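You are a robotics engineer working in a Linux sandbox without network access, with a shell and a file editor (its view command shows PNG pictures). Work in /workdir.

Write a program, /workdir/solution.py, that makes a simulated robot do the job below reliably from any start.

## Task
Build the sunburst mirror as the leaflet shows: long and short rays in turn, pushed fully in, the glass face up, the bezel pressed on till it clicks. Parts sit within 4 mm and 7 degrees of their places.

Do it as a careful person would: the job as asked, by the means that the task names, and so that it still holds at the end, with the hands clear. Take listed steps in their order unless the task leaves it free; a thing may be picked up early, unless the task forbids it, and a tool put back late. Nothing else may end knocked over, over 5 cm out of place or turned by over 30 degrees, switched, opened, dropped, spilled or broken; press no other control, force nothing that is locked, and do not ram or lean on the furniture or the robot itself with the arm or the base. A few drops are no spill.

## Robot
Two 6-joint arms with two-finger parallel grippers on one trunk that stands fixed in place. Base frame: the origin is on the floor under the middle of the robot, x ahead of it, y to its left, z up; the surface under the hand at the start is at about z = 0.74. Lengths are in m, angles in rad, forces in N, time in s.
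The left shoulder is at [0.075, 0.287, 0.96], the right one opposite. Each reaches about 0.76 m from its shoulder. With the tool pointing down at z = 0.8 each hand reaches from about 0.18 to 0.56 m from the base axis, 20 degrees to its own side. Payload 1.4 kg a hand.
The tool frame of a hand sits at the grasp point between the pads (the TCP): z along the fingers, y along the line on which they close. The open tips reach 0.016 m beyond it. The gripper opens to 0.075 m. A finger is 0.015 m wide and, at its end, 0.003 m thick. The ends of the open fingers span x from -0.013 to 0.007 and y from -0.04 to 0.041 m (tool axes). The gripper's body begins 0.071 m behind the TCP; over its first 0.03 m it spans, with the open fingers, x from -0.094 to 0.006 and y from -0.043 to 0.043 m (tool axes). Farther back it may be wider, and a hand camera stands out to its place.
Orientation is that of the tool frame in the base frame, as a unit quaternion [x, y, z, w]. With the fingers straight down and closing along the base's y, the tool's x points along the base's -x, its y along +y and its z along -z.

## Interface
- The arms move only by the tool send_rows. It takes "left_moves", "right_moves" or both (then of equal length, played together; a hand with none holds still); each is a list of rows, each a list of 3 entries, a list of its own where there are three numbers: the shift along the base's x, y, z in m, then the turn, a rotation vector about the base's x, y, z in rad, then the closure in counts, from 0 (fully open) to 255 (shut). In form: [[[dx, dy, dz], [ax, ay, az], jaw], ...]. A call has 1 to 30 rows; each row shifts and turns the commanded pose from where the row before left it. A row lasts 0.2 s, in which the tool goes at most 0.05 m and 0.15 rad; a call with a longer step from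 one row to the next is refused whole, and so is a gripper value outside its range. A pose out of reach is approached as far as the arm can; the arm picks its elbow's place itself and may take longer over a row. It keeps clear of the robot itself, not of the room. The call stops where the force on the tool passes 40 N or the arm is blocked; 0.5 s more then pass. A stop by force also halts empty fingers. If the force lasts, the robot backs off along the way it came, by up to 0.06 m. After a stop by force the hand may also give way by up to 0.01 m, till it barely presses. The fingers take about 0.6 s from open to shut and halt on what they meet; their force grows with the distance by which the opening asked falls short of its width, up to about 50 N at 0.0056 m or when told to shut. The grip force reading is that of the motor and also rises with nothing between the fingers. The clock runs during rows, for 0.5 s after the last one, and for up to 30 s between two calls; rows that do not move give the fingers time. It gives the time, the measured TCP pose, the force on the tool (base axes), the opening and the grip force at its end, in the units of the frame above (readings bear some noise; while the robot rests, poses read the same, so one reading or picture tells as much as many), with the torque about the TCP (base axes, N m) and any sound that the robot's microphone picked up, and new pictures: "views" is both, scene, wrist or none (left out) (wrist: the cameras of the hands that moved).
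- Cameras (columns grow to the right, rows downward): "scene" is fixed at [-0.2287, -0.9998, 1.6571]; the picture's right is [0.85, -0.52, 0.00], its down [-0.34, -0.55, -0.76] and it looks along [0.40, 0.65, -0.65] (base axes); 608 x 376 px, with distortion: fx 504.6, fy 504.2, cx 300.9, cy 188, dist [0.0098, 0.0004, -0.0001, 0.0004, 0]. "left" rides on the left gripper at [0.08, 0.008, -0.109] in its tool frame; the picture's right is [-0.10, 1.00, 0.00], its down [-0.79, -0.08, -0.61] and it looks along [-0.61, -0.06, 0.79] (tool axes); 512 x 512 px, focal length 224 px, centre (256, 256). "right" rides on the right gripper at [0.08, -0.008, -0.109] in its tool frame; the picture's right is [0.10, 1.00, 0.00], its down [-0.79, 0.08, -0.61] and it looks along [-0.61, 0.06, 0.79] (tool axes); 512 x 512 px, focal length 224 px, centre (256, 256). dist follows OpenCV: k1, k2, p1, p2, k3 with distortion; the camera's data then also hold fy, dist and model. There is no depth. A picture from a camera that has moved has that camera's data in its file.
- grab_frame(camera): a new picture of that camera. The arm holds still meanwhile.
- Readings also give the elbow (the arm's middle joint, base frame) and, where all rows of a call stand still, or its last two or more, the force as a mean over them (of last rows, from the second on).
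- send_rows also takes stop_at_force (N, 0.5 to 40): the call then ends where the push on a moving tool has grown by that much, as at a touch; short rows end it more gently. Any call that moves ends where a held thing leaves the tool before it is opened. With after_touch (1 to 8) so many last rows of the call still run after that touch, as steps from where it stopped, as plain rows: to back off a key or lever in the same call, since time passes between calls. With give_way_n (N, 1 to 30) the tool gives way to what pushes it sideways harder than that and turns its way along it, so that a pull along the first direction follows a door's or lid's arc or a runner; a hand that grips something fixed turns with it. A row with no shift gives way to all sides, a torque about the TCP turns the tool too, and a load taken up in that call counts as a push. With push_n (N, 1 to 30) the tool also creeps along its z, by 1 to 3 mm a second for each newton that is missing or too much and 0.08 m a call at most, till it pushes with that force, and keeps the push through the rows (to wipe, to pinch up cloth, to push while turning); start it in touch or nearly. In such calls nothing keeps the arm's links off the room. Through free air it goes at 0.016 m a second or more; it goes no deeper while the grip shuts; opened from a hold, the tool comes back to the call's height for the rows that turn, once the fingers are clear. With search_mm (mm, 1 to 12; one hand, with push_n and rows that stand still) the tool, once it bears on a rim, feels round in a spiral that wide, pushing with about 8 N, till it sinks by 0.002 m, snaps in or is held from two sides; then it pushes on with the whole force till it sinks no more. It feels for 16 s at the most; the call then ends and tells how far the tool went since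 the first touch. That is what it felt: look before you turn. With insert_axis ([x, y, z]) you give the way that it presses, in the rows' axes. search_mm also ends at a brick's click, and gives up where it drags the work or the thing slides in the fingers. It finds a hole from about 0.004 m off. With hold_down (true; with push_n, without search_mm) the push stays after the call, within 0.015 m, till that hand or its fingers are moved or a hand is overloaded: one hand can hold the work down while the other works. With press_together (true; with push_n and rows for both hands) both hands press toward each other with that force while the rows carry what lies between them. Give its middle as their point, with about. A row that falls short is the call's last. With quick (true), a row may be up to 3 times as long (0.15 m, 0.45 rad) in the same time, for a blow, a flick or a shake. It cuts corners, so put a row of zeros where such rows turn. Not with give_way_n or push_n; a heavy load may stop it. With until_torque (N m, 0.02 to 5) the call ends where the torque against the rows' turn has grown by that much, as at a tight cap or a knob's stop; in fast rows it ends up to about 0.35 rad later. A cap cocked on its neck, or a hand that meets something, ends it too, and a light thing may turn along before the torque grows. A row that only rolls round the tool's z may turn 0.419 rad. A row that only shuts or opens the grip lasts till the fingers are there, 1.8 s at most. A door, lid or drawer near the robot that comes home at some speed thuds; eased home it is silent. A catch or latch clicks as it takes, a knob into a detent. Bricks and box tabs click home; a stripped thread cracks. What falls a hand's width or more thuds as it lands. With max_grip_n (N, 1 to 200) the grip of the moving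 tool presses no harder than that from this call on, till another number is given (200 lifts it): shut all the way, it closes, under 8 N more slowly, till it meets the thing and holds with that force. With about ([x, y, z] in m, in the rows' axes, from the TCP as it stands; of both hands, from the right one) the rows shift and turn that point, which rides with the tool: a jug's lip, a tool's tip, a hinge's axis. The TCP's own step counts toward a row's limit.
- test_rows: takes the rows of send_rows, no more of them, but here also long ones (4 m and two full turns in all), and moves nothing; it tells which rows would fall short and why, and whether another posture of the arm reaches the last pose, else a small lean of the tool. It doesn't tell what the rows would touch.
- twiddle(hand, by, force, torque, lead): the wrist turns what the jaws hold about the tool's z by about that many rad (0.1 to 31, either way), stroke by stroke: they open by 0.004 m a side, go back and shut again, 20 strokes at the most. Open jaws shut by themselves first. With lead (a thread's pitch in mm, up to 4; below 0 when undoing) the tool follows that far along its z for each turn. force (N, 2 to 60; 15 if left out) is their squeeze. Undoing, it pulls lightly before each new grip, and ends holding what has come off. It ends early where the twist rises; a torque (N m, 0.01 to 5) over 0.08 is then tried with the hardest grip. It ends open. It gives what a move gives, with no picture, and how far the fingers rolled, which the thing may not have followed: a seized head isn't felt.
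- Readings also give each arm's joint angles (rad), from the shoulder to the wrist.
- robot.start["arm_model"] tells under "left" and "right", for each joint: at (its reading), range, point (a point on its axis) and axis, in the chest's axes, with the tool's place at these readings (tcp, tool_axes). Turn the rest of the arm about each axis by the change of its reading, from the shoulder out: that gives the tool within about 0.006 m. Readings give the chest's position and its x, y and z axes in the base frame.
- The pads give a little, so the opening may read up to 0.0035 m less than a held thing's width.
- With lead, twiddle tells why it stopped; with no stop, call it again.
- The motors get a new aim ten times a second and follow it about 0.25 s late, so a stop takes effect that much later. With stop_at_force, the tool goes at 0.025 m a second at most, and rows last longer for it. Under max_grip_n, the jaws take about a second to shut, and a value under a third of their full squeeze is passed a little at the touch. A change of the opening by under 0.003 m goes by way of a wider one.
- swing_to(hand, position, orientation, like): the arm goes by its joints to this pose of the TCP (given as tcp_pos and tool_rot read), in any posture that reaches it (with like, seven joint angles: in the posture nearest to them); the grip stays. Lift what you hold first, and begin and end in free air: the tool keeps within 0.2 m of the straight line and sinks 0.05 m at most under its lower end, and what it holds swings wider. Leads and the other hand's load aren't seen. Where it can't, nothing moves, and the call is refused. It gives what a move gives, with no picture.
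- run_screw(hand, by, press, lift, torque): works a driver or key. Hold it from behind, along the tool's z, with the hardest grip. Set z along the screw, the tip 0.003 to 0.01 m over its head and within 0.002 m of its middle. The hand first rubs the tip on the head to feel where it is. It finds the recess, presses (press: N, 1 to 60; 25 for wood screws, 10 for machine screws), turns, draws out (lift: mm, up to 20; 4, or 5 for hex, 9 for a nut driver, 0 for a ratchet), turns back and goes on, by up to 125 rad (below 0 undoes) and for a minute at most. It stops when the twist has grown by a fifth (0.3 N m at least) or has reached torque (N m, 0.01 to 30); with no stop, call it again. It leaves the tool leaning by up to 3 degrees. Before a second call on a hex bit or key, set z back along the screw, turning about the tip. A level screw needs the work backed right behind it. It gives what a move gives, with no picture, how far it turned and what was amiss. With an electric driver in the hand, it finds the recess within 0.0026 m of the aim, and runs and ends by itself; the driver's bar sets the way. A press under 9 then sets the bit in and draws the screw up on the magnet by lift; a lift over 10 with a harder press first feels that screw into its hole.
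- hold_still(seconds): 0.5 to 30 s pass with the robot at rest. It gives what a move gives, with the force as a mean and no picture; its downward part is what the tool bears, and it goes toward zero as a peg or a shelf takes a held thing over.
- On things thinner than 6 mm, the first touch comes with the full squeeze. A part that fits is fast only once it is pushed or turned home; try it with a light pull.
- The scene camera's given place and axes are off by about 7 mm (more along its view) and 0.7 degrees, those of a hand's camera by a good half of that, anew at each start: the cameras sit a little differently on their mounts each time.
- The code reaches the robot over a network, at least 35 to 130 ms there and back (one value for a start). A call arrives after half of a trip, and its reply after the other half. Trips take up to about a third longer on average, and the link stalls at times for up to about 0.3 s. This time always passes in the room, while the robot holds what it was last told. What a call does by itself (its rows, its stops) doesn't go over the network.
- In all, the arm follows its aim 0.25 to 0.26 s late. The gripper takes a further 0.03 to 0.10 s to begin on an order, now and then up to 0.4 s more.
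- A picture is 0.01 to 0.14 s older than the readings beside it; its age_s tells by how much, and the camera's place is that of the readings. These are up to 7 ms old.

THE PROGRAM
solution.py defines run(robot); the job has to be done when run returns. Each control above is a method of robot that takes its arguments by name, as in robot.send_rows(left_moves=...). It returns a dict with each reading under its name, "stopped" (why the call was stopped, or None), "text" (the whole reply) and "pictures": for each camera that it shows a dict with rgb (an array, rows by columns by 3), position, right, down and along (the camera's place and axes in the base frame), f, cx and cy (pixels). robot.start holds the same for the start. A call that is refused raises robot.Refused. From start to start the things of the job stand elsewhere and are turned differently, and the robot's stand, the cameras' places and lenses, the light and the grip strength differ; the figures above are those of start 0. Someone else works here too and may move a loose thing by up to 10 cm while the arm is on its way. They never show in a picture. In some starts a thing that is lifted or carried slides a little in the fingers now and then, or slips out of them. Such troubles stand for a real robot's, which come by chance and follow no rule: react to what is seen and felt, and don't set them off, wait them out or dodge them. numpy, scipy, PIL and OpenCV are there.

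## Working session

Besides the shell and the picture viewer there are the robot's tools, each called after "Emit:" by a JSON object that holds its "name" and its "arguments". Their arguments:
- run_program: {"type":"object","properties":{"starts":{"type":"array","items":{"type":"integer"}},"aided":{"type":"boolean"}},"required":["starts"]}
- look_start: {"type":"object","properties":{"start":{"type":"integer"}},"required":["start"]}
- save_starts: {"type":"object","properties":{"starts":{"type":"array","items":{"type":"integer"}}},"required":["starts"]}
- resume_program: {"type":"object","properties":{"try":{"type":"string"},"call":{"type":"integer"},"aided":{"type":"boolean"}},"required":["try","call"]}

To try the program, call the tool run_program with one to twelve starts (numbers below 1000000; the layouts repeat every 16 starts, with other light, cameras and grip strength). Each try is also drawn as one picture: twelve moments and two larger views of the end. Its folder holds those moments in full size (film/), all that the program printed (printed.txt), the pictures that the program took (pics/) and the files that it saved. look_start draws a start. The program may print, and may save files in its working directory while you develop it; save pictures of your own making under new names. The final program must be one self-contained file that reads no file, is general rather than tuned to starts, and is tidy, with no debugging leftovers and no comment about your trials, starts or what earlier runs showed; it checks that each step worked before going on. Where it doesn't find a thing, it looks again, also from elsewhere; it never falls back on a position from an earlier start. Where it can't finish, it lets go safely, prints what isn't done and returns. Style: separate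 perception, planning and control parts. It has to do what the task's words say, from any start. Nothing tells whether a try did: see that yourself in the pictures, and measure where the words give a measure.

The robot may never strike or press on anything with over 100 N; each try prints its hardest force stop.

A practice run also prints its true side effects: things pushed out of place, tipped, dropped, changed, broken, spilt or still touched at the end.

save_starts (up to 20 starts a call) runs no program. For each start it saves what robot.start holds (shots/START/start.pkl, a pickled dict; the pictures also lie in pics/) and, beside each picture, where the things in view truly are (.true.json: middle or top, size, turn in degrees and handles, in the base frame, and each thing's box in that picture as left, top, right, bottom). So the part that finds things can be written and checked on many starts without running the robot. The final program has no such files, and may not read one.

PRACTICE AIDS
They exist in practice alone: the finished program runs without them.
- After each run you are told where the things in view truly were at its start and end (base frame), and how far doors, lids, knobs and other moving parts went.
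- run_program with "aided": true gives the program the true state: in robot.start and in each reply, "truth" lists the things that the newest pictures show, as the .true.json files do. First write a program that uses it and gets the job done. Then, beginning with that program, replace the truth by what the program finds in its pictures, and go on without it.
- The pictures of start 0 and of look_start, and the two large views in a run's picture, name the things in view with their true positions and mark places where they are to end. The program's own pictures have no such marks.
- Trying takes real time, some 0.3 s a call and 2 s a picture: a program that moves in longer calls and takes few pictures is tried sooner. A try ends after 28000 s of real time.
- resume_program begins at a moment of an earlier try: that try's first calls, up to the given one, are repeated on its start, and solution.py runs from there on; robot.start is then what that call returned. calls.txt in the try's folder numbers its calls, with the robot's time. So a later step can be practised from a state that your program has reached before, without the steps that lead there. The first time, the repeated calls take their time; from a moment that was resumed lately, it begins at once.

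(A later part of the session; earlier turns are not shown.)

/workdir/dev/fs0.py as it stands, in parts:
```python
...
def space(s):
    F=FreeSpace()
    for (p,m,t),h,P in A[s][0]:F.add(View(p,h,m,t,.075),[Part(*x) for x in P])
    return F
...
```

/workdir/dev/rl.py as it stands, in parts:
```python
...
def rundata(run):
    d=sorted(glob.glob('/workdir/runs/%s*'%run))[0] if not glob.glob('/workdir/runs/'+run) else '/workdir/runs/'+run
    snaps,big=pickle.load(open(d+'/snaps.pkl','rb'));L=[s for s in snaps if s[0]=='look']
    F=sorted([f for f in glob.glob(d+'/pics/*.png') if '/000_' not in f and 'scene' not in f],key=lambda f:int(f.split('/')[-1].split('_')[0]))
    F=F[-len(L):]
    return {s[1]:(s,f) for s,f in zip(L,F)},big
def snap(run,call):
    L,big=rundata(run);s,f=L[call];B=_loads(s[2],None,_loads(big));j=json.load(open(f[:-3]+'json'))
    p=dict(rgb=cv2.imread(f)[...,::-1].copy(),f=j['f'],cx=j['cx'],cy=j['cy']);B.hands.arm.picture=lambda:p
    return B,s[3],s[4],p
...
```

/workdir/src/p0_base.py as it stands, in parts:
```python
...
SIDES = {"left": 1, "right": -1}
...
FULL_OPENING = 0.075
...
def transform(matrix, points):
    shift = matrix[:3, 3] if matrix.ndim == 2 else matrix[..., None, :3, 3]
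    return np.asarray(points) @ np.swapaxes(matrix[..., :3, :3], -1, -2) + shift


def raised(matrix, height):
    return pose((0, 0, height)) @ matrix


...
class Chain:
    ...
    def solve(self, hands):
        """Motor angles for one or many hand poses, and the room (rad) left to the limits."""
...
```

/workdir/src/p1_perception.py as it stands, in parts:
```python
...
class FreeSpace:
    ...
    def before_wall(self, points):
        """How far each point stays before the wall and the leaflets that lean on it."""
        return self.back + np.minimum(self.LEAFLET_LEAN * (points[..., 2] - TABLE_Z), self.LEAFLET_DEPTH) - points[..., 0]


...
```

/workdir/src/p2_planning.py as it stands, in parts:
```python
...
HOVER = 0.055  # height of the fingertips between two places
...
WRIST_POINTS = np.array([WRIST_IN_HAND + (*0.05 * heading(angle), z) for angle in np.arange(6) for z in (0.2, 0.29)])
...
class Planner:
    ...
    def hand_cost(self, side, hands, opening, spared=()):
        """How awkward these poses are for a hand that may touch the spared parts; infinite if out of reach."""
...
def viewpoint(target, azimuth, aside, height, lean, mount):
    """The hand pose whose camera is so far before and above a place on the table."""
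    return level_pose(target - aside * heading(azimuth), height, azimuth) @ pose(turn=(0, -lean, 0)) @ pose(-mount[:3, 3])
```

Emit:
{"name": "run_program", "arguments": {"starts": [48,49,52,53,54,55,56,57,58,59,61,62], "aided": true}}

```text
start 48: the program ran to its end; ended at 1266 s after 648 calls; force stops 0; side effects: none; picture: runs/035_start48/film.png
truly, at the start (base frame, m): mirror hub middle [0.374, 0.16, 0.752], turned -14.0 degrees; long gold ray middle [0.571, 0.092, 0.746], turned -98.0 degrees; short teal ray middle [0.444, 0.03, 0.746], turned 65.0 degrees; long gold ray middle [0.544, -0.121, 0.746], turned -114.0 degrees; short teal ray middle [0.46, -0.28, 0.746], turned -21.0 degrees; long gold ray middle [0.358, -0.133, 0.746], turned -138.0 degrees; short teal ray middle [0.471, -0.086, 0.746], turned 113.0 degrees; long gold ray middle [0.347, 0.318, 0.746], turned -159.0 degrees; short teal ray middle [0.334, -0.025, 0.746], turned 10.0 degrees; long gold ray middle [0.515, 0.107, 0.746], turned 71.0 degrees; short teal ray middle [0.299, -0.299, 0.746], turned 12.0 degrees; long gold ray middle [0.517, 0.325, 0.746], turned 172.0 degrees; short teal ray middle [0.461, -0.394, 0.746], turned -38.0 degrees; round mirror middle [0.427, 0.41, 0.747], turned -8.0 degrees; gold bezel middle [0.331, -0.506, 0.752], turned -23.0 degrees; stopper pack middle [0.335, 0.51, 0.75], turned -95.0 degrees
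truly, at the end (base frame, m): mirror hub middle [0.382, 0.009, 0.752], turned -152.0 degrees; long gold ray middle [0.299, -0.035, 0.75], turned -153.0 degrees; short teal ray middle [0.461, 0.006, 0.75], turned -2.0 degrees; long gold ray middle [0.385, 0.104, 0.75], turned 88.0 degrees; short teal ray middle [0.345, 0.079, 0.75], turned 117.0 degrees; long gold ray middle [0.302, 0.06, 0.75], turned 147.0 degrees; short teal ray middle [0.34, -0.059, 0.75], turned -121.0 degrees; long gold ray middle [0.379, -0.085, 0.75], turned -92.0 degrees; short teal ray middle [0.303, 0.012, 0.75], turned 178.0 degrees; long gold ray middle [0.461, -0.042, 0.75], turned -33.0 degrees; short teal ray middle [0.424, 0.076, 0.75], turned 58.0 degrees; long gold ray middle [0.465, 0.052, 0.75], turned 27.0 degrees; short teal ray middle [0.419, -0.061, 0.75], turned -62.0 degrees; round mirror middle [0.427, 0.41, 0.747], turned -8.0 degrees; gold bezel middle [0.331, -0.506, 0.752], turned -23.0 degrees; oak table top middle [0.4, -0.65, 0.796], turned -90.0 degrees
truly, parts that move: brown mailer right front ear turns from 90 (shut) to 0 (open) degrees: -0 at the start, -0 to -0 on the way, -0 at the end
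Stopped: the hub is not where it was.
Not done: checking that the rays are fully in; laying the mirror in; pressing the bezel on.
real [1299.  355.] calls 648 failures 7

start 49: the program ran to its end; ended at 1255 s after 642 calls; force stops 1, the hardest at 40 N; side effects: none; picture: runs/035_start49/film.png
truly, at the start (base frame, m): mirror hub middle [0.365, 0.022, 0.752], turned 61.0 degrees; long gold ray middle [0.363, 0.47, 0.746], turned 130.0 degrees; short teal ray middle [0.436, -0.127, 0.746], turned 54.0 degrees; long gold ray middle [0.32, 0.217, 0.746], turned -87.0 degrees; short teal ray middle [0.379, -0.203, 0.746], turned -154.0 degrees; long gold ray middle [0.266, 0.256, 0.746], turned 87.0 degrees; short teal ray middle [0.326, -0.11, 0.746], turned 5.0 degrees; long gold ray middle [0.427, 0.575, 0.746], turned -153.0 degrees; short teal ray middle [0.286, -0.306, 0.746], turned 125.0 degrees; long gold ray middle [0.242, 0.101, 0.746], turned 97.0 degrees; short teal ray middle [0.25, -0.209, 0.746], turned -59.0 degrees; long gold ray middle [0.258, 0.453, 0.746], turned 68.0 degrees; short teal ray middle [0.506, 0.059, 0.746], turned -28.0 degrees; round mirror middle [0.465, 0.226, 0.747], turned -114.0 degrees; gold bezel middle [0.569, -0.325, 0.752], turned 33.0 degrees; leaflet middle [0.632, 0.099, 0.887], turned -91.0 degrees
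truly, at the end (base frame, m): mirror hub middle [0.367, 0.001, 0.752], turned 27.0 degrees; long gold ray middle [0.283, -0.04, 0.75], turned -155.0 degrees; short teal ray middle [0.331, 0.072, 0.75], turned 117.0 degrees; long gold ray middle [0.451, 0.045, 0.75], turned 28.0 degrees; short teal ray middle [0.323, -0.065, 0.75], turned -124.0 degrees; long gold ray middle [0.372, 0.097, 0.75], turned 87.0 degrees; short teal ray middle [0.287, 0.006, 0.75], turned 176.0 degrees; long gold ray middle [0.445, -0.049, 0.75], turned -32.0 degrees; short teal ray middle [0.403, -0.069, 0.75], turned -62.0 degrees; long gold ray middle [0.288, 0.053, 0.75], turned 146.0 degrees; short teal ray middle [0.409, 0.068, 0.75], turned 57.0 degrees; long gold ray middle [0.36, -0.092, 0.75], turned -95.0 degrees; short teal ray middle [0.446, -0.002, 0.75], turned -1.0 degrees; round mirror middle [0.465, 0.226, 0.747], turned -114.0 degrees; gold bezel middle [0.569, -0.325, 0.752], turned 33.0 degrees; oak table top middle [0.35, -0.55, 0.796], turned -90.0 degrees
truly, parts that move: brown mailer right inner wall turns from 90 (shut) to 0 (open) degrees: -0 at the start, -0 to -0 on the way, -0 at the end
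Stopped: the hub is not where it was.
Not done: checking that the rays are fully in; laying the mirror in; pressing the bezel on.
real [1238.  339.] calls 642 failures 8

start 52: the program ran to its end; ended at 1148 s after 603 calls; force stops 0; side effects: none; picture: runs/035_start52/film.png
truly, at the start (base frame, m): mirror hub middle [0.475, 0.134, 0.752], turned -1.0 degrees; long gold ray middle [0.378, 0.235, 0.746], turned 93.0 degrees; short teal ray middle [0.459, -0.001, 0.746], turned -27.0 degrees; long gold ray middle [0.469, 0.469, 0.746], turned -37.0 degrees; short teal ray middle [0.585, -0.223, 0.746], turned 90.0 degrees; long gold ray middle [0.317, 0.301, 0.746], turned -84.0 degrees; short teal ray middle [0.532, -0.154, 0.746], turned 129.0 degrees; long gold ray middle [0.337, 0.051, 0.746], turned -26.0 degrees; short teal ray middle [0.562, -0.01, 0.746], turned 69.0 degrees; long gold ray middle [0.518, 0.316, 0.746], turned 100.0 degrees; short teal ray middle [0.309, -0.045, 0.746], turned -79.0 degrees; long gold ray middle [0.572, 0.293, 0.746], turned 105.0 degrees; short teal ray middle [0.322, -0.39, 0.746], turned -20.0 degrees; round mirror middle [0.348, 0.459, 0.747], turned 129.0 degrees; gold bezel middle [0.393, -0.266, 0.752], turned 102.0 degrees; leaflet middle [0.676, 0.022, 0.887], turned -89.0 degrees
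truly, at the end (base frame, m): mirror hub middle [0.377, 0.006, 0.752], turned 27.0 degrees; long gold ray middle [0.382, 0.1, 0.75], turned 87.0 degrees; short teal ray middle [0.298, 0.01, 0.75], turned 177.0 degrees; long gold ray middle [0.46, 0.048, 0.75], turned 27.0 degrees; short teal ray middle [0.413, -0.065, 0.75], turned -63.0 degrees; long gold ray middle [0.294, -0.037, 0.75], turned -152.0 degrees; short teal ray middle [0.341, 0.076, 0.75], turned 117.0 degrees; long gold ray middle [0.299, 0.056, 0.75], turned 148.0 degrees; short teal ray middle [0.334, -0.061, 0.75], turned -121.0 degrees; long gold ray middle [0.373, -0.087, 0.75], turned -92.0 degrees; short teal ray middle [0.457, 0.001, 0.75], turned -3.0 degrees; long gold ray middle [0.455, -0.045, 0.75], turned -33.0 degrees; short teal ray middle [0.42, 0.071, 0.75], turned 56.0 degrees; round mirror middle [0.348, 0.459, 0.747], turned 129.0 degrees; gold bezel middle [0.393, -0.266, 0.752], turned 102.0 degrees; stopper pack middle [0.335, 0.56, 0.75], turned -95.0 degrees
Stopped: the hub is not where it was.
Not done: checking that the rays are fully in; laying the mirror in; pressing the bezel on.
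real [1168.  341.] calls 603 failures 7

start 53: the program ran to its end; ended at 1321 s after 641 calls; force stops 0; side effects: none; picture: runs/035_start53/film.png
truly, at the start (base frame, m): mirror hub middle [0.53, 0.081, 0.752], turned -1.0 degrees; long gold ray middle [0.31, 0.406, 0.746], turned -86.0 degrees; short teal ray middle [0.435, -0.029, 0.746], turned -171.0 degrees; long gold ray middle [0.295, 0.305, 0.746], turned 10.0 degrees; short teal ray middle [0.381, 0.041, 0.746], turned -119.0 degrees; long gold ray middle [0.48, 0.212, 0.746], turned -51.0 degrees; short teal ray middle [0.59, -0.305, 0.746], turned -179.0 degrees; long gold ray middle [0.41, 0.374, 0.746], turned -78.0 degrees; short teal ray middle [0.413, -0.115, 0.746], turned -9.0 degrees; long gold ray middle [0.52, -0.138, 0.746], turned -64.0 degrees; short teal ray middle [0.458, -0.351, 0.746], turned 112.0 degrees; long gold ray middle [0.301, 0.082, 0.746], turned -52.0 degrees; short teal ray middle [0.682, -0.286, 0.746], turned 165.0 degrees; round mirror middle [0.519, 0.345, 0.747], turned -86.0 degrees; gold bezel middle [0.353, -0.362, 0.752], turned -153.0 degrees; stopper pack middle [0.335, 0.56, 0.75], turned -95.0 degrees
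truly, at the end (base frame, m): mirror hub middle [0.376, -0.011, 0.752], turned -88.0 degrees; long gold ray middle [0.372, 0.083, 0.75], turned 93.0 degrees; short teal ray middle [0.417, -0.078, 0.75], turned -59.0 degrees; long gold ray middle [0.296, -0.059, 0.75], turned -150.0 degrees; short teal ray middle [0.413, 0.058, 0.75], turned 61.0 degrees; long gold ray middle [0.378, -0.104, 0.75], turned -90.0 degrees; short teal ray middle [0.296, -0.014, 0.75], turned -178.0 degrees; long gold ray middle [0.29, 0.033, 0.75], turned 154.0 degrees; short teal ray middle [0.454, -0.008, 0.75], turned 2.0 degrees; long gold ray middle [0.454, 0.039, 0.75], turned 33.0 degrees; short teal ray middle [0.338, -0.081, 0.75], turned -118.0 degrees; long gold ray middle [0.459, -0.054, 0.75], turned -27.0 degrees; short teal ray middle [0.333, 0.056, 0.75], turned 122.0 degrees; round mirror middle [0.519, 0.345, 0.747], turned -86.0 degrees; gold bezel middle [0.353, -0.362, 0.752], turned -153.0 degrees; stopper pack middle [0.335, 0.56, 0.75], turned -95.0 degrees
truly, parts that move: brown mailer right inner wall turns from 90 (shut) to 0 (open) degrees: -0 at the start, -0 to -0 on the way, -0 at the end
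Stopped: the hub is not where it was.
Not done: checking that the rays are fully in; laying the mirror in; pressing the bezel on.
real [1363.  360.] calls 641 failures 7

start 54: the program ran to its end; ended at 1501 s after 765 calls; force stops 0; side effects: none; picture: runs/035_start54/film.png
truly, at the start (base frame, m): mirror hub middle [0.317, 0.079, 0.752], turned -179.0 degrees; long gold ray middle [0.33, 0.374, 0.746], turned 47.0 degrees; short teal ray middle [0.232, -0.157, 0.746], turned -97.0 degrees; long gold ray middle [0.446, 0.141, 0.746], turned 87.0 degrees; short teal ray middle [0.409, 0.028, 0.746], turned 86.0 degrees; long gold ray middle [0.266, 0.218, 0.746], turned 9.0 degrees; short teal ray middle [0.255, -0.06, 0.746], turned 13.0 degrees; long gold ray middle [0.436, 0.283, 0.746], turned -122.0 degrees; short teal ray middle [0.453, -0.061, 0.746], turned 50.0 degrees; long gold ray middle [0.396, 0.499, 0.746], turned 130.0 degrees; short teal ray middle [0.312, -0.13, 0.746], turned -27.0 degrees; long gold ray middle [0.508, 0.044, 0.746], turned 66.0 degrees; short teal ray middle [0.594, -0.209, 0.746], turned 76.0 degrees; round mirror middle [0.45, 0.382, 0.747], turned 165.0 degrees; gold bezel middle [0.436, -0.213, 0.752], turned -106.0 degrees; oak table top middle [0.35, -0.55, 0.796], turned -90.0 degrees
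truly, at the end (base frame, m): mirror hub middle [0.363, 0.004, 0.752], turned 58.0 degrees; long gold ray middle [0.284, 0.054, 0.75], turned 148.0 degrees; short teal ray middle [0.442, 0.001, 0.75], turned -3.0 degrees; long gold ray middle [0.359, -0.089, 0.75], turned -92.0 degrees; short teal ray middle [0.406, 0.072, 0.75], turned 58.0 degrees; long gold ray middle [0.446, 0.048, 0.75], turned 28.0 degrees; short teal ray middle [0.326, 0.075, 0.75], turned 118.0 degrees; long gold ray middle [0.279, -0.039, 0.75], turned -153.0 degrees; short teal ray middle [0.283, 0.008, 0.75], turned 178.0 degrees; long gold ray middle [0.366, 0.098, 0.75], turned 88.0 degrees; short teal ray middle [0.32, -0.063, 0.75], turned -122.0 degrees; long gold ray middle [0.443, -0.046, 0.75], turned -33.0 degrees; short teal ray middle [0.399, -0.065, 0.75], turned -62.0 degrees; round mirror middle [0.45, 0.382, 0.747], turned 165.0 degrees; gold bezel middle [0.455, -0.238, 0.752], turned -107.0 degrees; oak table top middle [0.35, -0.55, 0.796], turned -90.0 degrees
Stopped: the hub is not where it was.
Not done: checking that the rays are fully in; laying the mirror in; pressing the bezel on.
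real [1463.  430.] calls 765 failures 14

start 55: the program ran to its end; ended at 1324 s after 648 calls; force stops 0; side effects: none; picture: runs/035_start55/film.png
truly, at the start (base frame, m): mirror hub middle [0.481, -0.029, 0.752], turned 180.0 degrees; long gold ray middle [0.367, 0.013, 0.746], turned 103.0 degrees; short teal ray middle [0.297, -0.078, 0.746], turned 177.0 degrees; long gold ray middle [0.292, 0.0, 0.746], turned -81.0 degrees; short teal ray middle [0.311, -0.24, 0.746], turned -19.0 degrees; long gold ray middle [0.382, 0.213, 0.746], turned -179.0 degrees; short teal ray middle [0.256, -0.407, 0.746], turned -58.0 degrees; long gold ray middle [0.334, 0.355, 0.746], turned -159.0 degrees; short teal ray middle [0.454, -0.156, 0.746], turned -2.0 degrees; long gold ray middle [0.455, 0.084, 0.746], turned -14.0 degrees; short teal ray middle [0.333, -0.296, 0.746], turned -11.0 degrees; long gold ray middle [0.504, 0.159, 0.746], turned -37.0 degrees; short teal ray middle [0.467, -0.323, 0.746], turned 114.0 degrees; round mirror middle [0.46, 0.349, 0.747], turned 73.0 degrees; gold bezel middle [0.465, -0.513, 0.752], turned 124.0 degrees; stopper pack middle [0.285, 0.46, 0.75], turned -95.0 degrees
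truly, at the end (base frame, m): mirror hub middle [0.365, -0.003, 0.752], turned -33.0 degrees; long gold ray middle [0.37, 0.092, 0.75], turned 86.0 degrees; short teal ray middle [0.445, -0.007, 0.75], turned -3.0 degrees; long gold ray middle [0.359, -0.095, 0.75], turned -94.0 degrees; short teal ray middle [0.409, 0.065, 0.75], turned 57.0 degrees; long gold ray middle [0.444, -0.053, 0.75], turned -33.0 degrees; short teal ray middle [0.401, -0.073, 0.75], turned -62.0 degrees; long gold ray middle [0.287, 0.05, 0.75], turned 145.0 degrees; short teal ray middle [0.329, 0.069, 0.75], turned 117.0 degrees; long gold ray middle [0.449, 0.04, 0.75], turned 27.0 degrees; short teal ray middle [0.286, 0.002, 0.75], turned 177.0 degrees; long gold ray middle [0.28, -0.046, 0.75], turned -153.0 degrees; short teal ray middle [0.322, -0.068, 0.75], turned -123.0 degrees; round mirror middle [0.46, 0.349, 0.747], turned 73.0 degrees; gold bezel middle [0.465, -0.513, 0.752], turned 124.0 degrees; stopper pack middle [0.285, 0.46, 0.75], turned -95.0 degrees
truly, parts that move: brown mailer right inner wall turns from 90 (shut) to 0 (open) degrees: -0 at the start, -0 to -0 on the way, -0 at the end
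Stopped: the hub is not where it was.
Not done: checking that the rays are fully in; laying the mirror in; pressing the bezel on.
real [1294.  350.] calls 648 failures 8

start 56: the program ran to its end; ended at 1261 s after 624 calls; force stops 0; side effects: none; picture: runs/035_start56/film.png
truly, at the start (base frame, m): mirror hub middle [0.37, -0.005, 0.752], turned -88.0 degrees; long gold ray middle [0.494, 0.269, 0.746], turned -157.0 degrees; short teal ray middle [0.507, -0.026, 0.746], turned 127.0 degrees; long gold ray middle [0.358, 0.521, 0.746], turned 176.0 degrees; short teal ray middle [0.392, -0.133, 0.746], turned 11.0 degrees; long gold ray middle [0.541, 0.076, 0.746], turned -119.0 degrees; short teal ray middle [0.307, 0.186, 0.746], turned -154.0 degrees; long gold ray middle [0.491, 0.153, 0.746], turned 5.0 degrees; short teal ray middle [0.457, -0.21, 0.746], turned -176.0 degrees; long gold ray middle [0.486, 0.45, 0.746], turned 7.0 degrees; short teal ray middle [0.579, -0.274, 0.746], turned 14.0 degrees; long gold ray middle [0.357, 0.28, 0.746], turned 17.0 degrees; short teal ray middle [0.532, -0.119, 0.746], turned -144.0 degrees; round mirror middle [0.355, 0.42, 0.747], turned -180.0 degrees; gold bezel middle [0.367, -0.407, 0.752], turned 118.0 degrees; oak table top middle [0.4, -0.55, 0.796], turned -90.0 degrees
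truly, at the end (base frame, m): mirror hub middle [0.37, 0.0, 0.752], turned -33.0 degrees; long gold ray middle [0.286, -0.043, 0.75], turned -152.0 degrees; short teal ray middle [0.334, 0.071, 0.75], turned 118.0 degrees; long gold ray middle [0.453, 0.043, 0.75], turned 27.0 degrees; short teal ray middle [0.291, 0.004, 0.75], turned 178.0 degrees; long gold ray middle [0.375, 0.094, 0.75], turned 87.0 degrees; short teal ray middle [0.45, -0.004, 0.75], turned -4.0 degrees; long gold ray middle [0.365, -0.093, 0.75], turned -94.0 degrees; short teal ray middle [0.413, 0.067, 0.75], turned 57.0 degrees; long gold ray middle [0.448, -0.051, 0.75], turned -34.0 degrees; short teal ray middle [0.406, -0.07, 0.75], turned -63.0 degrees; long gold ray middle [0.29, 0.051, 0.75], turned 148.0 degrees; short teal ray middle [0.327, -0.067, 0.75], turned -124.0 degrees; round mirror middle [0.355, 0.42, 0.747], turned -180.0 degrees; gold bezel middle [0.367, -0.407, 0.752], turned 118.0 degrees; oak table top middle [0.4, -0.55, 0.796], turned -90.0 degrees
truly, parts that move: brown mailer right inner wall turns from 90 (shut) to 0 (open) degrees: -0 at the start, -0 to -0 on the way, -0 at the end
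Stopped: the hub is not where it was.
Not done: checking that the rays are fully in; laying the mirror in; pressing the bezel on.
real [1229.  345.] calls 624 failures 7

start 57: the program ran to its end; ended at 1410 s after 718 calls; force stops 0; side effects: none; picture: runs/035_start57/film.png
truly, at the start (base frame, m): mirror hub middle [0.397, -0.019, 0.752], turned 14.0 degrees; long gold ray middle [0.276, 0.002, 0.746], turned 98.0 degrees; short teal ray middle [0.376, -0.425, 0.746], turned -76.0 degrees; long gold ray middle [0.193, -0.026, 0.746], turned -76.0 degrees; short teal ray middle [0.24, -0.15, 0.746], turned 143.0 degrees; long gold ray middle [0.199, 0.335, 0.746], turned 27.0 degrees; short teal ray middle [0.28, -0.28, 0.746], turned -79.0 degrees; long gold ray middle [0.432, 0.451, 0.746], turned 33.0 degrees; short teal ray middle [0.397, -0.191, 0.746], turned -27.0 degrees; long gold ray middle [0.26, 0.145, 0.746], turned -5.0 degrees; short teal ray middle [0.546, -0.328, 0.746], turned 144.0 degrees; long gold ray middle [0.422, 0.204, 0.746], turned 124.0 degrees; short teal ray middle [0.333, -0.244, 0.746], turned -82.0 degrees; round mirror middle [0.333, 0.261, 0.747], turned -172.0 degrees; gold bezel middle [0.281, -0.436, 0.752], turned -118.0 degrees; leaflet middle [0.559, -0.005, 0.887], turned -92.0 degrees
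truly, at the end (base frame, m): mirror hub middle [0.326, 0.0, 0.752], turned -152.0 degrees; long gold ray middle [0.329, 0.093, 0.75], turned 88.0 degrees; short teal ray middle [0.369, 0.068, 0.75], turned 57.0 degrees; long gold ray middle [0.247, 0.05, 0.75], turned 147.0 degrees; short teal ray middle [0.363, -0.069, 0.75], turned -63.0 degrees; long gold ray middle [0.406, -0.049, 0.75], turned -31.0 degrees; short teal ray middle [0.289, 0.071, 0.75], turned 117.0 degrees; long gold ray middle [0.409, 0.045, 0.75], turned 29.0 degrees; short teal ray middle [0.283, -0.067, 0.75], turned -124.0 degrees; long gold ray middle [0.244, -0.043, 0.75], turned -153.0 degrees; short teal ray middle [0.405, -0.002, 0.75], turned -1.0 degrees; long gold ray middle [0.322, -0.092, 0.75], turned -93.0 degrees; short teal ray middle [0.247, 0.004, 0.75], turned 177.0 degrees; round mirror middle [0.326, 0.0, 0.769], turned 161.0 degrees; gold bezel middle [0.326, 0.0, 0.775], turned -31.0 degrees; stopper pack middle [0.235, 0.51, 0.75], turned -95.0 degrees
The sunburst mirror is built.
real [1417.  350.] calls 718 failures 4

start 58: the program ran to its end; ended at 1379 s after 693 calls; force stops 0; side effects: none; picture: runs/035_start58/film.png
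truly, at the start (base frame, m): mirror hub middle [0.426, 0.065, 0.752], turned 14.0 degrees; long gold ray middle [0.423, 0.208, 0.746], turned -96.0 degrees; short teal ray middle [0.508, -0.265, 0.746], turned 127.0 degrees; long gold ray middle [0.341, 0.33, 0.746], turned -109.0 degrees; short teal ray middle [0.575, 0.043, 0.746], turned 84.0 degrees; long gold ray middle [0.548, 0.354, 0.746], turned -114.0 degrees; short teal ray middle [0.391, -0.059, 0.746], turned 138.0 degrees; long gold ray middle [0.566, 0.184, 0.746], turned -174.0 degrees; short teal ray middle [0.402, -0.165, 0.746], turned 9.0 degrees; long gold ray middle [0.476, 0.259, 0.746], turned 108.0 degrees; short teal ray middle [0.59, -0.24, 0.746], turned 85.0 degrees; long gold ray middle [0.568, 0.471, 0.746], turned 164.0 degrees; short teal ray middle [0.543, -0.12, 0.746], turned -46.0 degrees; round mirror middle [0.418, 0.444, 0.747], turned 118.0 degrees; gold bezel middle [0.346, -0.268, 0.752], turned 93.0 degrees; oak table top middle [0.45, -0.55, 0.796], turned -90.0 degrees
truly, at the end (base frame, m): mirror hub middle [0.414, 0.001, 0.752], turned -152.0 degrees; long gold ray middle [0.41, -0.092, 0.75], turned -92.0 degrees; short teal ray middle [0.456, 0.068, 0.75], turned 56.0 degrees; long gold ray middle [0.334, 0.052, 0.75], turned 148.0 degrees; short teal ray middle [0.493, -0.001, 0.75], turned -2.0 degrees; long gold ray middle [0.497, 0.045, 0.75], turned 28.0 degrees; short teal ray middle [0.377, 0.071, 0.75], turned 118.0 degrees; long gold ray middle [0.417, 0.096, 0.75], turned 88.0 degrees; short teal ray middle [0.371, -0.066, 0.75], turned -122.0 degrees; long gold ray middle [0.331, -0.042, 0.75], turned -153.0 degrees; short teal ray middle [0.451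, -0.068, 0.75], turned -63.0 degrees; long gold ray middle [0.494, -0.047, 0.75], turned -30.0 degrees; short teal ray middle [0.334, 0.004, 0.75], turned 178.0 degrees; round mirror middle [0.418, 0.444, 0.747], turned 118.0 degrees; gold bezel middle [0.346, -0.268, 0.752], turned 93.0 degrees; oak table top middle [0.45, -0.55, 0.796], turned -90.0 degrees
truly, parts that move: brown mailer right inner wall turns from 90 (shut) to 0 (open) degrees: -0 at the start, -0 to -0 on the way, -0 at the end
Stopped: the hub is not where it was.
Not done: checking that the rays are fully in; laying the mirror in; pressing the bezel on.
real [1333.  374.] calls 693 failures 7

start 59: the program ran to its end; ended at 1158 s after 577 calls; force stops 0; side effects: none; picture: runs/035_start59/film.png
truly, at the start (base frame, m): mirror hub middle [0.39, -0.02, 0.752], turned -90.0 degrees; long gold ray middle [0.437, 0.288, 0.746], turned -176.0 degrees; short teal ray middle [0.505, -0.172, 0.746], turned 83.0 degrees; long gold ray middle [0.266, 0.07, 0.746], turned -48.0 degrees; short teal ray middle [0.408, -0.136, 0.746], turned -29.0 degrees; long gold ray middle [0.439, 0.405, 0.746], turned 67.0 degrees; short teal ray middle [0.407, -0.26, 0.746], turned -170.0 degrees; long gold ray middle [0.421, 0.074, 0.746], turned 6.0 degrees; short teal ray middle [0.354, -0.193, 0.746], turned -178.0 degrees; long gold ray middle [0.459, 0.16, 0.746], turned -23.0 degrees; short teal ray middle [0.242, -0.456, 0.746], turned 154.0 degrees; long gold ray middle [0.531, 0.31, 0.746], turned 78.0 degrees; short teal ray middle [0.26, -0.221, 0.746], turned -66.0 degrees; round mirror middle [0.322, 0.369, 0.747], turned 120.0 degrees; gold bezel middle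 [0.454, -0.407, 0.752], turned 146.0 degrees; stopper pack middle [0.285, 0.51, 0.75], turned -95.0 degrees
truly, at the end (base frame, m): mirror hub middle [0.353, 0.005, 0.752], turned 28.0 degrees; long gold ray middle [0.436, 0.05, 0.75], turned 30.0 degrees; short teal ray middle [0.504, -0.171, 0.748], turned 83.0 degrees; long gold ray middle [0.351, -0.088, 0.75], turned -91.0 degrees; short teal ray middle [0.274, 0.006, 0.75], turned -180.0 degrees; long gold ray middle [0.274, 0.054, 0.75], turned 148.0 degrees; long gold ray middle [0.27, -0.04, 0.75], turned -152.0 degrees; short teal ray middle [0.434, 0.003, 0.75], turned -1.0 degrees; long gold ray middle [0.432, -0.045, 0.75], turned -33.0 degrees; short teal ray middle [0.312, -0.062, 0.75], turned -121.0 degrees; long gold ray middle [0.355, 0.099, 0.75], turned 90.0 degrees; short teal ray middle [0.395, 0.073, 0.75], turned 58.0 degrees; round mirror middle [0.322, 0.369, 0.747], turned 120.0 degrees; gold bezel middle [0.454, -0.407, 0.752], turned 146.0 degrees; stopper pack middle [0.285, 0.51, 0.75], turned -95.0 degrees; oak table top middle [0.35, -0.65, 0.796], turned -90.0 degrees
truly, parts that move: brown mailer right inner wall turns from 90 (shut) to 0 (open) degrees: -0 at the start, -0 to -0 on the way, -0 at the end
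Stopped: the short ray is not where it was.
Not done: fitting 1 of the rays; checking that the rays are fully in; laying the mirror in; pressing the bezel on.
real [1142.  303.] calls 577 failures 11

start 61: the program ran to its end; ended at 1678 s after 809 calls; force stops 0; side effects: none; picture: runs/035_start61/film.png
truly, at the start (base frame, m): mirror hub middle [0.518, 0.034, 0.752], turned -177.0 degrees; long gold ray middle [0.577, 0.438, 0.746], turned 34.0 degrees; short teal ray middle [0.433, -0.154, 0.746], turned -90.0 degrees; long gold ray middle [0.477, 0.443, 0.746], turned 87.0 degrees; short teal ray middle [0.336, -0.145, 0.746], turned -97.0 degrees; long gold ray middle [0.576, 0.25, 0.746], turned 134.0 degrees; short teal ray middle [0.357, -0.278, 0.746], turned -174.0 degrees; long gold ray middle [0.347, 0.356, 0.746], turned -160.0 degrees; short teal ray middle [0.56, -0.171, 0.746], turned -118.0 degrees; long gold ray middle [0.503, 0.16, 0.746], turned 158.0 degrees; short teal ray middle [0.429, -0.424, 0.746], turned 158.0 degrees; long gold ray middle [0.352, 0.053, 0.746], turned -37.0 degrees; short teal ray middle [0.399, -0.034, 0.746], turned -133.0 degrees; round mirror middle [0.491, 0.326, 0.747], turned -90.0 degrees; gold bezel middle [0.6, -0.445, 0.752], turned -161.0 degrees; oak table top middle [0.45, -0.65, 0.796], turned -90.0 degrees
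truly, at the end (base frame, m): mirror hub middle [0.405, 0.004, 0.752], turned -31.0 degrees; long gold ray middle [0.324, 0.052, 0.75], turned 150.0 degrees; short teal ray middle [0.445, 0.073, 0.75], turned 61.0 degrees; long gold ray middle [0.406, 0.098, 0.75], turned 89.0 degrees; short teal ray middle [0.485, 0.003, 0.75], turned -2.0 degrees; long gold ray middle [0.487, 0.051, 0.75], turned 30.0 degrees; short teal ray middle [0.366, 0.074, 0.75], turned 119.0 degrees; long gold ray middle [0.486, -0.042, 0.75], turned -29.0 degrees; short teal ray middle [0.364, -0.063, 0.75], turned -121.0 degrees; long gold ray middle [0.403, -0.089, 0.75], turned -91.0 degrees; short teal ray middle [0.443, -0.064, 0.75], turned -61.0 degrees; long gold ray middle [0.323, -0.04, 0.75], turned -152.0 degrees; short teal ray middle [0.326, 0.006, 0.75], turned 179.0 degrees; round mirror middle [0.491, 0.326, 0.747], turned -90.0 degrees; gold bezel middle [0.6, -0.445, 0.752], turned -161.0 degrees; stopper pack middle [0.385, 0.51, 0.75], turned -95.0 degrees
truly, parts that move: brown mailer right inner wall turns from 90 (shut) to 0 (open) degrees: -0 at the start, -0 to -0 on the way, -0 at the end; brown mailer right wall top turns from 90 (shut) to 0 (open) degrees: -0 at the start, -0 to -0 on the way, -0 at the end
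Stopped: the hub is not where it was.
Not done: checking that the rays are fully in; laying the mirror in; pressing the bezel on.
real [1539.  423.] calls 809 failures 7

start 62: the program ran to its end; ended at 1257 s after 650 calls; force stops 0; side effects: none; picture: runs/035_start62/film.png
truly, at the start (base frame, m): mirror hub middle [0.479, -0.146, 0.752], turned 179.0 degrees; long gold ray middle [0.306, 0.248, 0.746], turned -119.0 degrees; short teal ray middle [0.309, -0.348, 0.746], turned -10.0 degrees; long gold ray middle [0.234, 0.325, 0.746], turned -107.0 degrees; short teal ray middle [0.46, -0.28, 0.746], turned 135.0 degrees; long gold ray middle [0.398, 0.479, 0.746], turned -15.0 degrees; short teal ray middle [0.343, -0.196, 0.746], turned 27.0 degrees; long gold ray middle [0.332, 0.029, 0.746], turned 157.0 degrees; short teal ray middle [0.577, -0.31, 0.746], turned 64.0 degrees; long gold ray middle [0.45, 0.025, 0.746], turned -43.0 degrees; short teal ray middle [0.448, -0.417, 0.746], turned 29.0 degrees; long gold ray middle [0.465, 0.129, 0.746], turned 145.0 degrees; short teal ray middle [0.245, -0.436, 0.746], turned -21.0 degrees; round mirror middle [0.371, 0.371, 0.747], turned 127.0 degrees; gold bezel middle [0.337, -0.07, 0.752], turned -99.0 degrees; stopper pack middle [0.285, 0.51, 0.75], turned -95.0 degrees
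truly, at the end (base frame, m): mirror hub middle [0.372, 0.006, 0.752], turned -152.0 degrees; long gold ray middle [0.293, 0.056, 0.75], turned 149.0 degrees; short teal ray middle [0.336, 0.076, 0.75], turned 117.0 degrees; long gold ray middle [0.45, -0.045, 0.75], turned -34.0 degrees; short teal ray middle [0.293, 0.009, 0.75], turned 179.0 degrees; long gold ray middle [0.455, 0.049, 0.75], turned 27.0 degrees; short teal ray middle [0.329, -0.061, 0.75], turned -123.0 degrees; long gold ray middle [0.376, 0.1, 0.75], turned 88.0 degrees; short teal ray middle [0.451, 0.002, 0.75], turned -3.0 degrees; long gold ray middle [0.368, -0.087, 0.75], turned -92.0 degrees; short teal ray middle [0.415, 0.073, 0.75], turned 57.0 degrees; long gold ray middle [0.289, -0.038, 0.75], turned -151.0 degrees; short teal ray middle [0.408, -0.064, 0.75], turned -63.0 degrees; round mirror middle [0.371, 0.371, 0.747], turned 127.0 degrees; gold bezel middle [0.356, -0.276, 0.752], turned -162.0 degrees; stopper pack middle [0.285, 0.51, 0.75], turned -95.0 degrees
truly, parts that move: brown mailer right inner wall turns from 90 (shut) to 0 (open) degrees: -0 at the start, -0 to -0 on the way, -0 at the end
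Stopped: the hub is not where it was.
Not done: checking that the rays are fully in; laying the mirror in; pressing the bezel on.
real [1311.  343.] calls 650 failures 7
```

```bash
cd /workdir; dev/f 035 | cut -c1-700; cat dev/rl.py
```

```text
== 035_start48 enter 12 miss 0
536 inspect_rays|542 hub is not where it was w=28.1|544 look_around|552 inspect_rays|557 hub is not where it was w=74.9|559 look_around|567 inspect_rays|572 hub is not where it was w=74.6|574 look_around|582 inspect_rays|587 hub is not where it was w=74.9|589 look_around|597 inspect_rays|602 hub is not where it was w=74.6|604 look_around|612 inspect_rays|617 hub is not where it was w=74.9|619 look_around|642 inspect_rays|647 hub is not where it was w=74.9
== 035_start49 enter 12 miss 0
83 STOPPED stopped in row 6 (right hand): the force on the tool passed its limit at 40 N (|84 right arm stopped: stopped in row 6 (right hand): the force on the tool passed its limi|547 inspect_rays|553 hub is not where it was w=28.1|555 look_around|561 inspect_rays|566 hub is not where it was w=75.1|568 look_around|576 inspect_rays|581 hub is not where it was w=74.7|583 look_around|591 inspect_rays|596 hub is not where it was w=75.1|598 look_around|606 inspect_rays|611 hub is not where it was w=74.7|613 look_around|621 inspect_rays|626 hub is not where it was w=75.1|628 look_around|636 inspect_rays|641 hub is not where it was w=74.7
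== 035_start52 enter 12 miss 0
506 inspect_rays|512 hub is not where it was w=28.1|514 look_around|522 inspect_rays|527 hub is not where it was w=74.9|529 look_around|537 inspect_rays|542 hub is not where it was w=74.2|544 look_around|552 inspect_rays|557 hub is not where it was w=74.9|559 look_around|567 inspect_rays|572 hub is not where it was w=74.2|574 look_around|582 inspect_rays|587 hub is not where it was w=74.9|589 look_around|597 inspect_rays|602 hub is not where it was w=74.2
== 035_start53 enter 12 miss 0
544 inspect_rays|550 hub is not where it was w=27.8|552 look_around|560 inspect_rays|565 hub is not where it was w=75.0|567 look_around|575 inspect_rays|580 hub is not where it was w=74.6|582 look_around|590 inspect_rays|595 hub is not where it was w=75.0|597 look_around|605 inspect_rays|610 hub is not where it was w=74.6|612 look_around|620 inspect_rays|625 hub is not where it was w=75.0|627 look_around|635 inspect_rays|640 hub is not where it was w=74.6
== 035_start54 enter 12 miss 0
98 short ray is not where it was w=50.0|100 look_around|110 short ray is not where it was w=50.0|112 look_around|221 long ray is not where it was w=50.0|223 look_around|313 long ray is not where it was w=50.0|315 look_around|370 long ray is not where it was w=50.0|372 look_around|386 long ray is not where it was w=50.0|388 look_around|402 long ray is not where it was w=50.0|404 look_around|670 inspect_rays|676 hub is not where it was w=28.0|678 look_around|684 inspect_rays|689 hub is not where it was w=75.0|691 look_around|699 inspect_rays|704 hub is not where it was w=75.0|706 look_around|714 inspect_rays|719 hub is not where it was w=75.0|721 look_around|729 inspect_rays|734 hub is not whe
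== 035_start55 enter 12 miss 0
172 long ray is not where it was w=50.0|551 inspect_rays|557 hub is not where it was w=27.8|559 look_around|567 inspect_rays|572 hub is not where it was w=74.4|574 look_around|582 inspect_rays|587 hub is not where it was w=74.7|589 look_around|597 inspect_rays|602 hub is not where it was w=74.4|604 look_around|612 inspect_rays|617 hub is not where it was w=74.7|619 look_around|627 inspect_rays|632 hub is not where it was w=74.4|634 look_around|642 inspect_rays|647 hub is not where it was w=74.7
== 035_start56 enter 12 miss 0
527 inspect_rays|533 hub is not where it was w=27.9|535 look_around|543 inspect_rays|548 hub is not where it was w=74.8|550 look_around|558 inspect_rays|563 hub is not where it was w=75.0|565 look_around|573 inspect_rays|578 hub is not where it was w=74.8|580 look_around|588 inspect_rays|593 hub is not where it was w=75.0|595 look_around|603 inspect_rays|608 hub is not where it was w=74.8|610 look_around|618 inspect_rays|623 hub is not where it was w=75.0
== 035_start57 enter 12 miss 0
60 left arm stopped: left hand out of reach, approached as far as the arm can w=30.1|442 short ray is not in the fingers w=0.0|550 inspect_rays|561 reseat_ray 0|573 reseat_ray 2|582 inspect_rays|588 hub is not where it was w=74.8|590 look_around|598 inspect_rays|608 fit_mirror|647 fit_bezel|685 HEARD snap|686 inspect_rays|696 reseat_ray 8|705 hub is not where it was w=16.1|707 inspect_rays
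== 035_start58 enter 12 miss 0
549 inspect_rays|555 hub is not where it was w=27.8|557 look_around|565 inspect_rays|570 hub is not where it was w=75.0|572 look_around|605 inspect_rays|610 hub is not where it was w=75.0|612 look_around|666 inspect_rays|671 hub is not where it was w=74.6|673 inspect_rays|678 hub is not where it was w=75.0|680 inspect_rays|685 hub is not where it was w=74.6|687 inspect_rays|692 hub is not where it was w=75.0
== 035_start59 enter 11 miss 0
374 right arm stopped: right hand out of reach, approached as far as the arm can w=75.0|415 right arm stopped: right hand out of reach, approached as far as the arm can w=75.0|450 right arm stopped: right hand out of reach, approached as far as the arm can w=75.0|458 short ray is not in the fingers w=11.1|502 short ray is not where it was w=49.9|504 look_around|514 short ray is not where it was w=49.9|516 look_around|527 short ray is not where it was w=49.9|529 look_around|539 short ray is not where it was w=49.9|541 look_around|551 short ray is not where it was w=49.9|553 look_around|563 short ray is not where it was w=49.9|565 look_around|576 short ray is not where it was w=49.9
== 035_start61 enter 12 miss 0
575 inspect_rays|581 hub is not where it was w=28.1|583 look_around|629 inspect_rays|634 hub is not where it was w=75.1|636 look_around|644 inspect_rays|649 hub is not where it was w=75.1|651 look_around|697 inspect_rays|702 hub is not where it was w=75.1|704 look_around|727 inspect_rays|732 hub is not where it was w=75.1|734 look_around|742 inspect_rays|747 hub is not where it was w=75.1|749 look_around|803 inspect_rays|808 hub is not where it was w=75.1
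== 035_start62 enter 12 miss 0
542 inspect_rays|548 hub is not where it was w=28.0|550 look_around|556 inspect_rays|561 hub is not where it was w=74.9|563 look_around|571 inspect_rays|576 hub is not where it was w=74.9|578 look_around|586 inspect_rays|591 hub is not where it was w=74.9|593 look_around|601 inspect_rays|606 hub is not where it was w=74.9|608 look_around|616 inspect_rays|621 hub is not where it was w=74.9|623 look_around|644 inspect_rays|649 hub is not where it was w=74.9
"""python3 rl.py run cols scale x0,y0,x1,y1 calls...  (suffix m: masks, r: raw)"""
exec(open('/workdir/dev/lib.py').read()); exec(open('/workdir/dev/wrap.py').read())
import json,functools
@functools.lru_cache(None)
def rundata(run):
    d=sorted(glob.glob('/workdir/runs/%s*'%run))[0] if not glob.glob('/workdir/runs/'+run) else '/workdir/runs/'+run
    snaps,big=pickle.load(open(d+'/snaps.pkl','rb'));L=[s for s in snaps if s[0]=='look']
    F=sorted([f for f in glob.glob(d+'/pics/*.png') if '/000_' not in f and 'scene' not in f],key=lambda f:int(f.split('/')[-1].split('_')[0]))
    F=F[-len(L):]
    return {s[1]:(s,f) for s,f in zip(L,F)},big
def snap(run,call):
    L,big=rundata(run);s,f=L[call];B=_loads(s[2],None,_loads(big));j=json.load(open(f[:-3]+'json'))
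    p=dict(rgb=cv2.imread(f)[...,::-1].copy(),f=j['f'],cx=j['cx'],cy=j['cy']);B.hands.arm.picture=lambda:p
    return B,s[3],s[4],p
def redo(run,call):
    B,T,args,p=snap(run,call)
    try: seen=B.hands.look(*args[0],**args[1])
    except Failure as e: print(call,e);seen=[]
    return B,T,seen,p
__all__=[k for k in globals() if not k.startswith('__')]
if __name__=='__main__':
    run,cols,sc=sys.argv[1],int(sys.argv[2]),float(sys.argv[3]);c=(np.array(list(map(int,sys.argv[4].split(','))))*sc).astype(int);ims=[]
    for a in sys.argv[5:]:
        if ':' in a: run,a=a.split(':')
        n=int(a.rstrip('mr'))
        if a[-1]=='r': im=cv2.resize(snap(run,n)[3]['rgb'][...,::-1],None,fx=sc,fy=sc,interpolation=cv2.INTER_CUBIC)
        else:
            B,T,seen,p=redo(run,n);v=B.hands.view
            im=cv2.resize(masks(v,512),None,fx=sc,fy=sc,interpolation=0) if a[-1]=='m' else draw(v,B.scene.parts(),sc,512,False)
        im=im[c[1]:c[3],c[0]:c[2]].copy();cv2.putText(im,a,(3,14),0,.5,(0,0,255),1);ims.append(im)
    sheet(ims,cols)
```

```bash
cd /workdir; grep -n "look " runs/035_start48/log.txt | awk '$2>=536' | head -8;  awk '$1>=536 && $1<=560' runs/035_start48/log.txt; cat dev/lib.py | head -40
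```

```text
473: 539  1060    look r z94.1 off(-3.5 0.0 0.0) w74.9 n0 hubmove[-0.7 -0.6]/0.1 err[-14 -1]/-0.1
474: 540  1061    look r z94.0 off(-3.5 0.0 0.0) w74.9 n0 hubmove[-0.1 -0.2]/-0.0 err[-14 -1]/-0.1
476: 542  1066    look l z180.5 off(0.0 0.0 0.0) w28.1 n0
480: 544  1069    look l z181.5 off(0.9 0.0 -0.1) w74.6 n1 PARTS15
482: 546  1073     look l z138.0 off(1.7 0.0 -0.2) w74.6 n1 PARTS15
483: 548  1076     look l z127.5 off(1.7 -0.0 -0.1) w74.6 n1 PARTS15
484: 550  1079     look l z118.2 off(-0.4 0.1 -0.2) w74.6 n1 PARTS15
485: 552  1082     look l z118.0 off(-1.1 0.1 -0.0) w74.6 n0 hubmove[3.1 2.6]/0.3 err[-11 1]/0.2
 536  1055  home_rays (0.0015, 0.0023, 0.003)
 536  1055   inspect_rays
 539  1060    look r z94.1 off(-3.5 0.0 0.0) w74.9 n0 hubmove[-0.7 -0.6]/0.1 err[-14 -1]/-0.1
 540  1061    look r z94.0 off(-3.5 0.0 0.0) w74.9 n0 hubmove[-0.1 -0.2]/-0.0 err[-14 -1]/-0.1
 540  1061    rest
 542  1066    look l z180.5 off(0.0 0.0 0.0) w28.1 n0
 542  1066    FAILURE the hub is not where it was w=28.1
 542  1066   recover
 542  1066    let_go
 544  1069    look l z181.5 off(0.9 0.0 -0.1) w74.6 n1 PARTS15
 544  1069    look_around
 546  1073     look l z138.0 off(1.7 0.0 -0.2) w74.6 n1 PARTS15
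 548  1076     look l z127.5 off(1.7 -0.0 -0.1) w74.6 n1 PARTS15
 550  1079     look l z118.2 off(-0.4 0.1 -0.2) w74.6 n1 PARTS15
 552  1082     look l z118.0 off(-1.1 0.1 -0.0) w74.6 n0 hubmove[3.1 2.6]/0.3 err[-11 1]/0.2
 552  1082   inspect_rays
 554  1088    look l z90.5 off(-0.8 -0.0 -0.0) w74.6 n0 hubmove[-3.6 -1.6]/-0.4 err[-15 -0]/-0.2
 555  1089    look l z90.4 off(-0.9 -0.0 0.0) w74.6 n0 hubmove[-0.2 -0.0]/-0.1 err[-15 -0]/-0.3
 555  1089    rest
 557  1094    look r z176.7 off(0.3 0.1 -0.1) w74.9 n1
 557  1094    FAILURE the hub is not where it was w=74.9
 557  1094   recover
 557  1094    let_go
 559  1096    look r z176.6 off(-0.1 0.1 -0.1) w74.9 n1 PARTS15
 559  1096    look_around
import pickle,sys,glob,time
for _f in ('p0_base','p1_perception','p2_planning','p3_control','p4_job'):
    if glob.glob(f'/workdir/src/{_f}.py'): exec(compile(open(f'/workdir/src/{_f}.py').read(),f'/workdir/src/{_f}.py','exec'))
np.set_printoptions(suppress=True,linewidth=200,precision=2)
KIND={'mirror hub':'hub','long gold ray':'long','short teal ray':'short','round mirror':'mirror','gold bezel':'bezel'}
def true_parts(truth): return [Part.lying(KIND[t['name']],np.array(t['centre'][:2]),np.radians(t['yaw'])) for t in truth if t['name'] in KIND and 'yaw' in t]
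def load(s):
    f=glob.glob(f'/workdir/runs/0[01][09]_start{s}/survey.pkl')[0]
    st,log=pickle.load(open(f,'rb'))
    T=[]
    for r in [st]+[r for _,r in log]:
        for t in r['truth']:
            if 'centre' in t and 'yaw' in t and not any(o['name']==t['name'] and np.allclose(o['centre'],t['centre'],atol=.003) for o in T):T.append(t)
    return st,log,T
def draw(v,parts,scale=2,rows=350,text=True):
    im=cv2.resize(np.clip(v.rgb[:rows,:,::-1]*180,0,255).astype(np.uint8),None,fx=scale,fy=scale,interpolation=cv2.INTER_CUBIC)
    for p in parts:
        P,n=v.outline(p)
        for u in (v.project(P)+.5)*scale:
            if 0<=u[0]<im.shape[1] and 0<=u[1]<im.shape[0]: im[int(u[1]),int(u[0])]=(0,0,255)
        if text: cv2.putText(im,'%d'%(p.support*100),tuple(np.clip(v.project(p.centre)*scale+10,-999,9999).astype(int).tolist()),0,.45,(255,0,0),1)
    return im
def sheet(ims,cols,out='/workdir/dev/m.jpg'):
    ims=list(ims)
    while len(ims)%cols: ims.append(np.zeros_like(ims[0]))
    cv2.imwrite(out,np.vstack([np.hstack(ims[i:i+cols]) for i in range(0,len(ims),cols)]))
def campose(p): return pose(p['position'],Rotation.from_matrix(np.array([p['right'],p['down'],p['along']]).T).as_rotvec())
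def masks(v,rows=350):
    im=np.clip(v.rgb[:rows,:,::-1]*180,0,255).astype(np.uint8)
    for k,c in dict(table=(200,255,200),hub=(0,0,255),long=(0,255,255),short=(255,255,0),mirror=(255,0,0)).items(): im[v.masks[k][:rows]]=c
    im[v.open[:rows]==0]//=2
    return im
```

```bash
cd /workdir/dev; cat > t1.py <<'E'
from rl import *
for run,call in (('035_start48',539),('035_start58',552),('035_start57',553)):
    L,_=rundata(run); call=min(L,key=lambda k:abs(k-call))
    B,T,args,p=snap(run,call); sc,pl=B.scene,B.planner
    print(run,'front',sc.space.front,'back',sc.space.back,'hub',sc.hub.xy)
    swings, leans = np.mgrid[-0.3:0.31:0.15, -0.35:0.01:0.07].reshape(2, -1)
    for side in SIDES:
        arm=B.hands.arms[side]
        for az in (.7,-1.2,-.3):
            views=np.array([viewpoint(sc.hub.xy, arm.sign * az + swing, 0.01, 0.235, lean, arm.mount) for swing, lean in zip(swings, leans)])
            room=arm.chain.solve(views)[1]; room2=arm.chain.solve(raised(views,HOVER))[1]
            w=sc.space.before_wall(transform(views, WRIST_POINTS + (0, 0, HOVER))).min(axis=-1)
            print(side,az,'room %.2f room2 %.2f wall %.3f..%.3f cost %.1f'%(room.max(),room2.max(),w.min(),w.max(),pl.hand_cost(side,views,FULL_OPENING).min()))
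E
python3 t1.py
```

```text
035_start48 front 0.215 back 0.6 hub [0.37 0.01]
left 0.7 room 0.33 room2 0.29 wall 0.140..0.238 cost 0.1
left -1.2 room -0.04 room2 -1.00 wall 0.196..0.306 cost inf
left -0.3 room -0.12 room2 -1.00 wall 0.125..0.217 cost inf
right 0.7 room 0.30 room2 0.25 wall 0.137..0.232 cost 0.1
right -1.2 room -1.00 room2 -1.00 wall 0.200..0.304 cost inf
right -0.3 room -1.00 room2 -1.00 wall 0.122..0.221 cost inf
035_start58 front 0.275 back 0.655 hub [0.41 0.  ]
left 0.7 room 0.23 room2 0.17 wall 0.150..0.249 cost 0.1
left -1.2 room -1.00 room2 -1.00 wall 0.207..0.319 cost inf
left -0.3 room -1.00 room2 -1.00 wall 0.134..0.226 cost inf
right 0.7 room 0.21 room2 0.15 wall 0.153..0.251 cost 0.1
right -1.2 room -1.00 room2 -1.00 wall 0.208..0.311 cost inf
right -0.3 room -1.00 room2 -1.00 wall 0.136..0.231 cost inf
035_start57 front 0.12 back 0.515 hub [0.32 0.01]
left 0.7 room 0.43 room2 0.42 wall 0.103..0.201 cost 0.0
left -1.2 room 0.14 room2 0.05 wall 0.161..0.273 cost 0.5
left -0.3 room 0.17 room2 0.09 wall 0.088..0.182 cost 0.1
right 0.7 room 0.39 room2 0.34 wall 0.104..0.198 cost 0.1
right -1.2 room 0.03 room2 -1.00 wall 0.167..0.270 cost inf
right -0.3 room 0.04 room2 -1.00 wall 0.090..0.189 cost inf
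```

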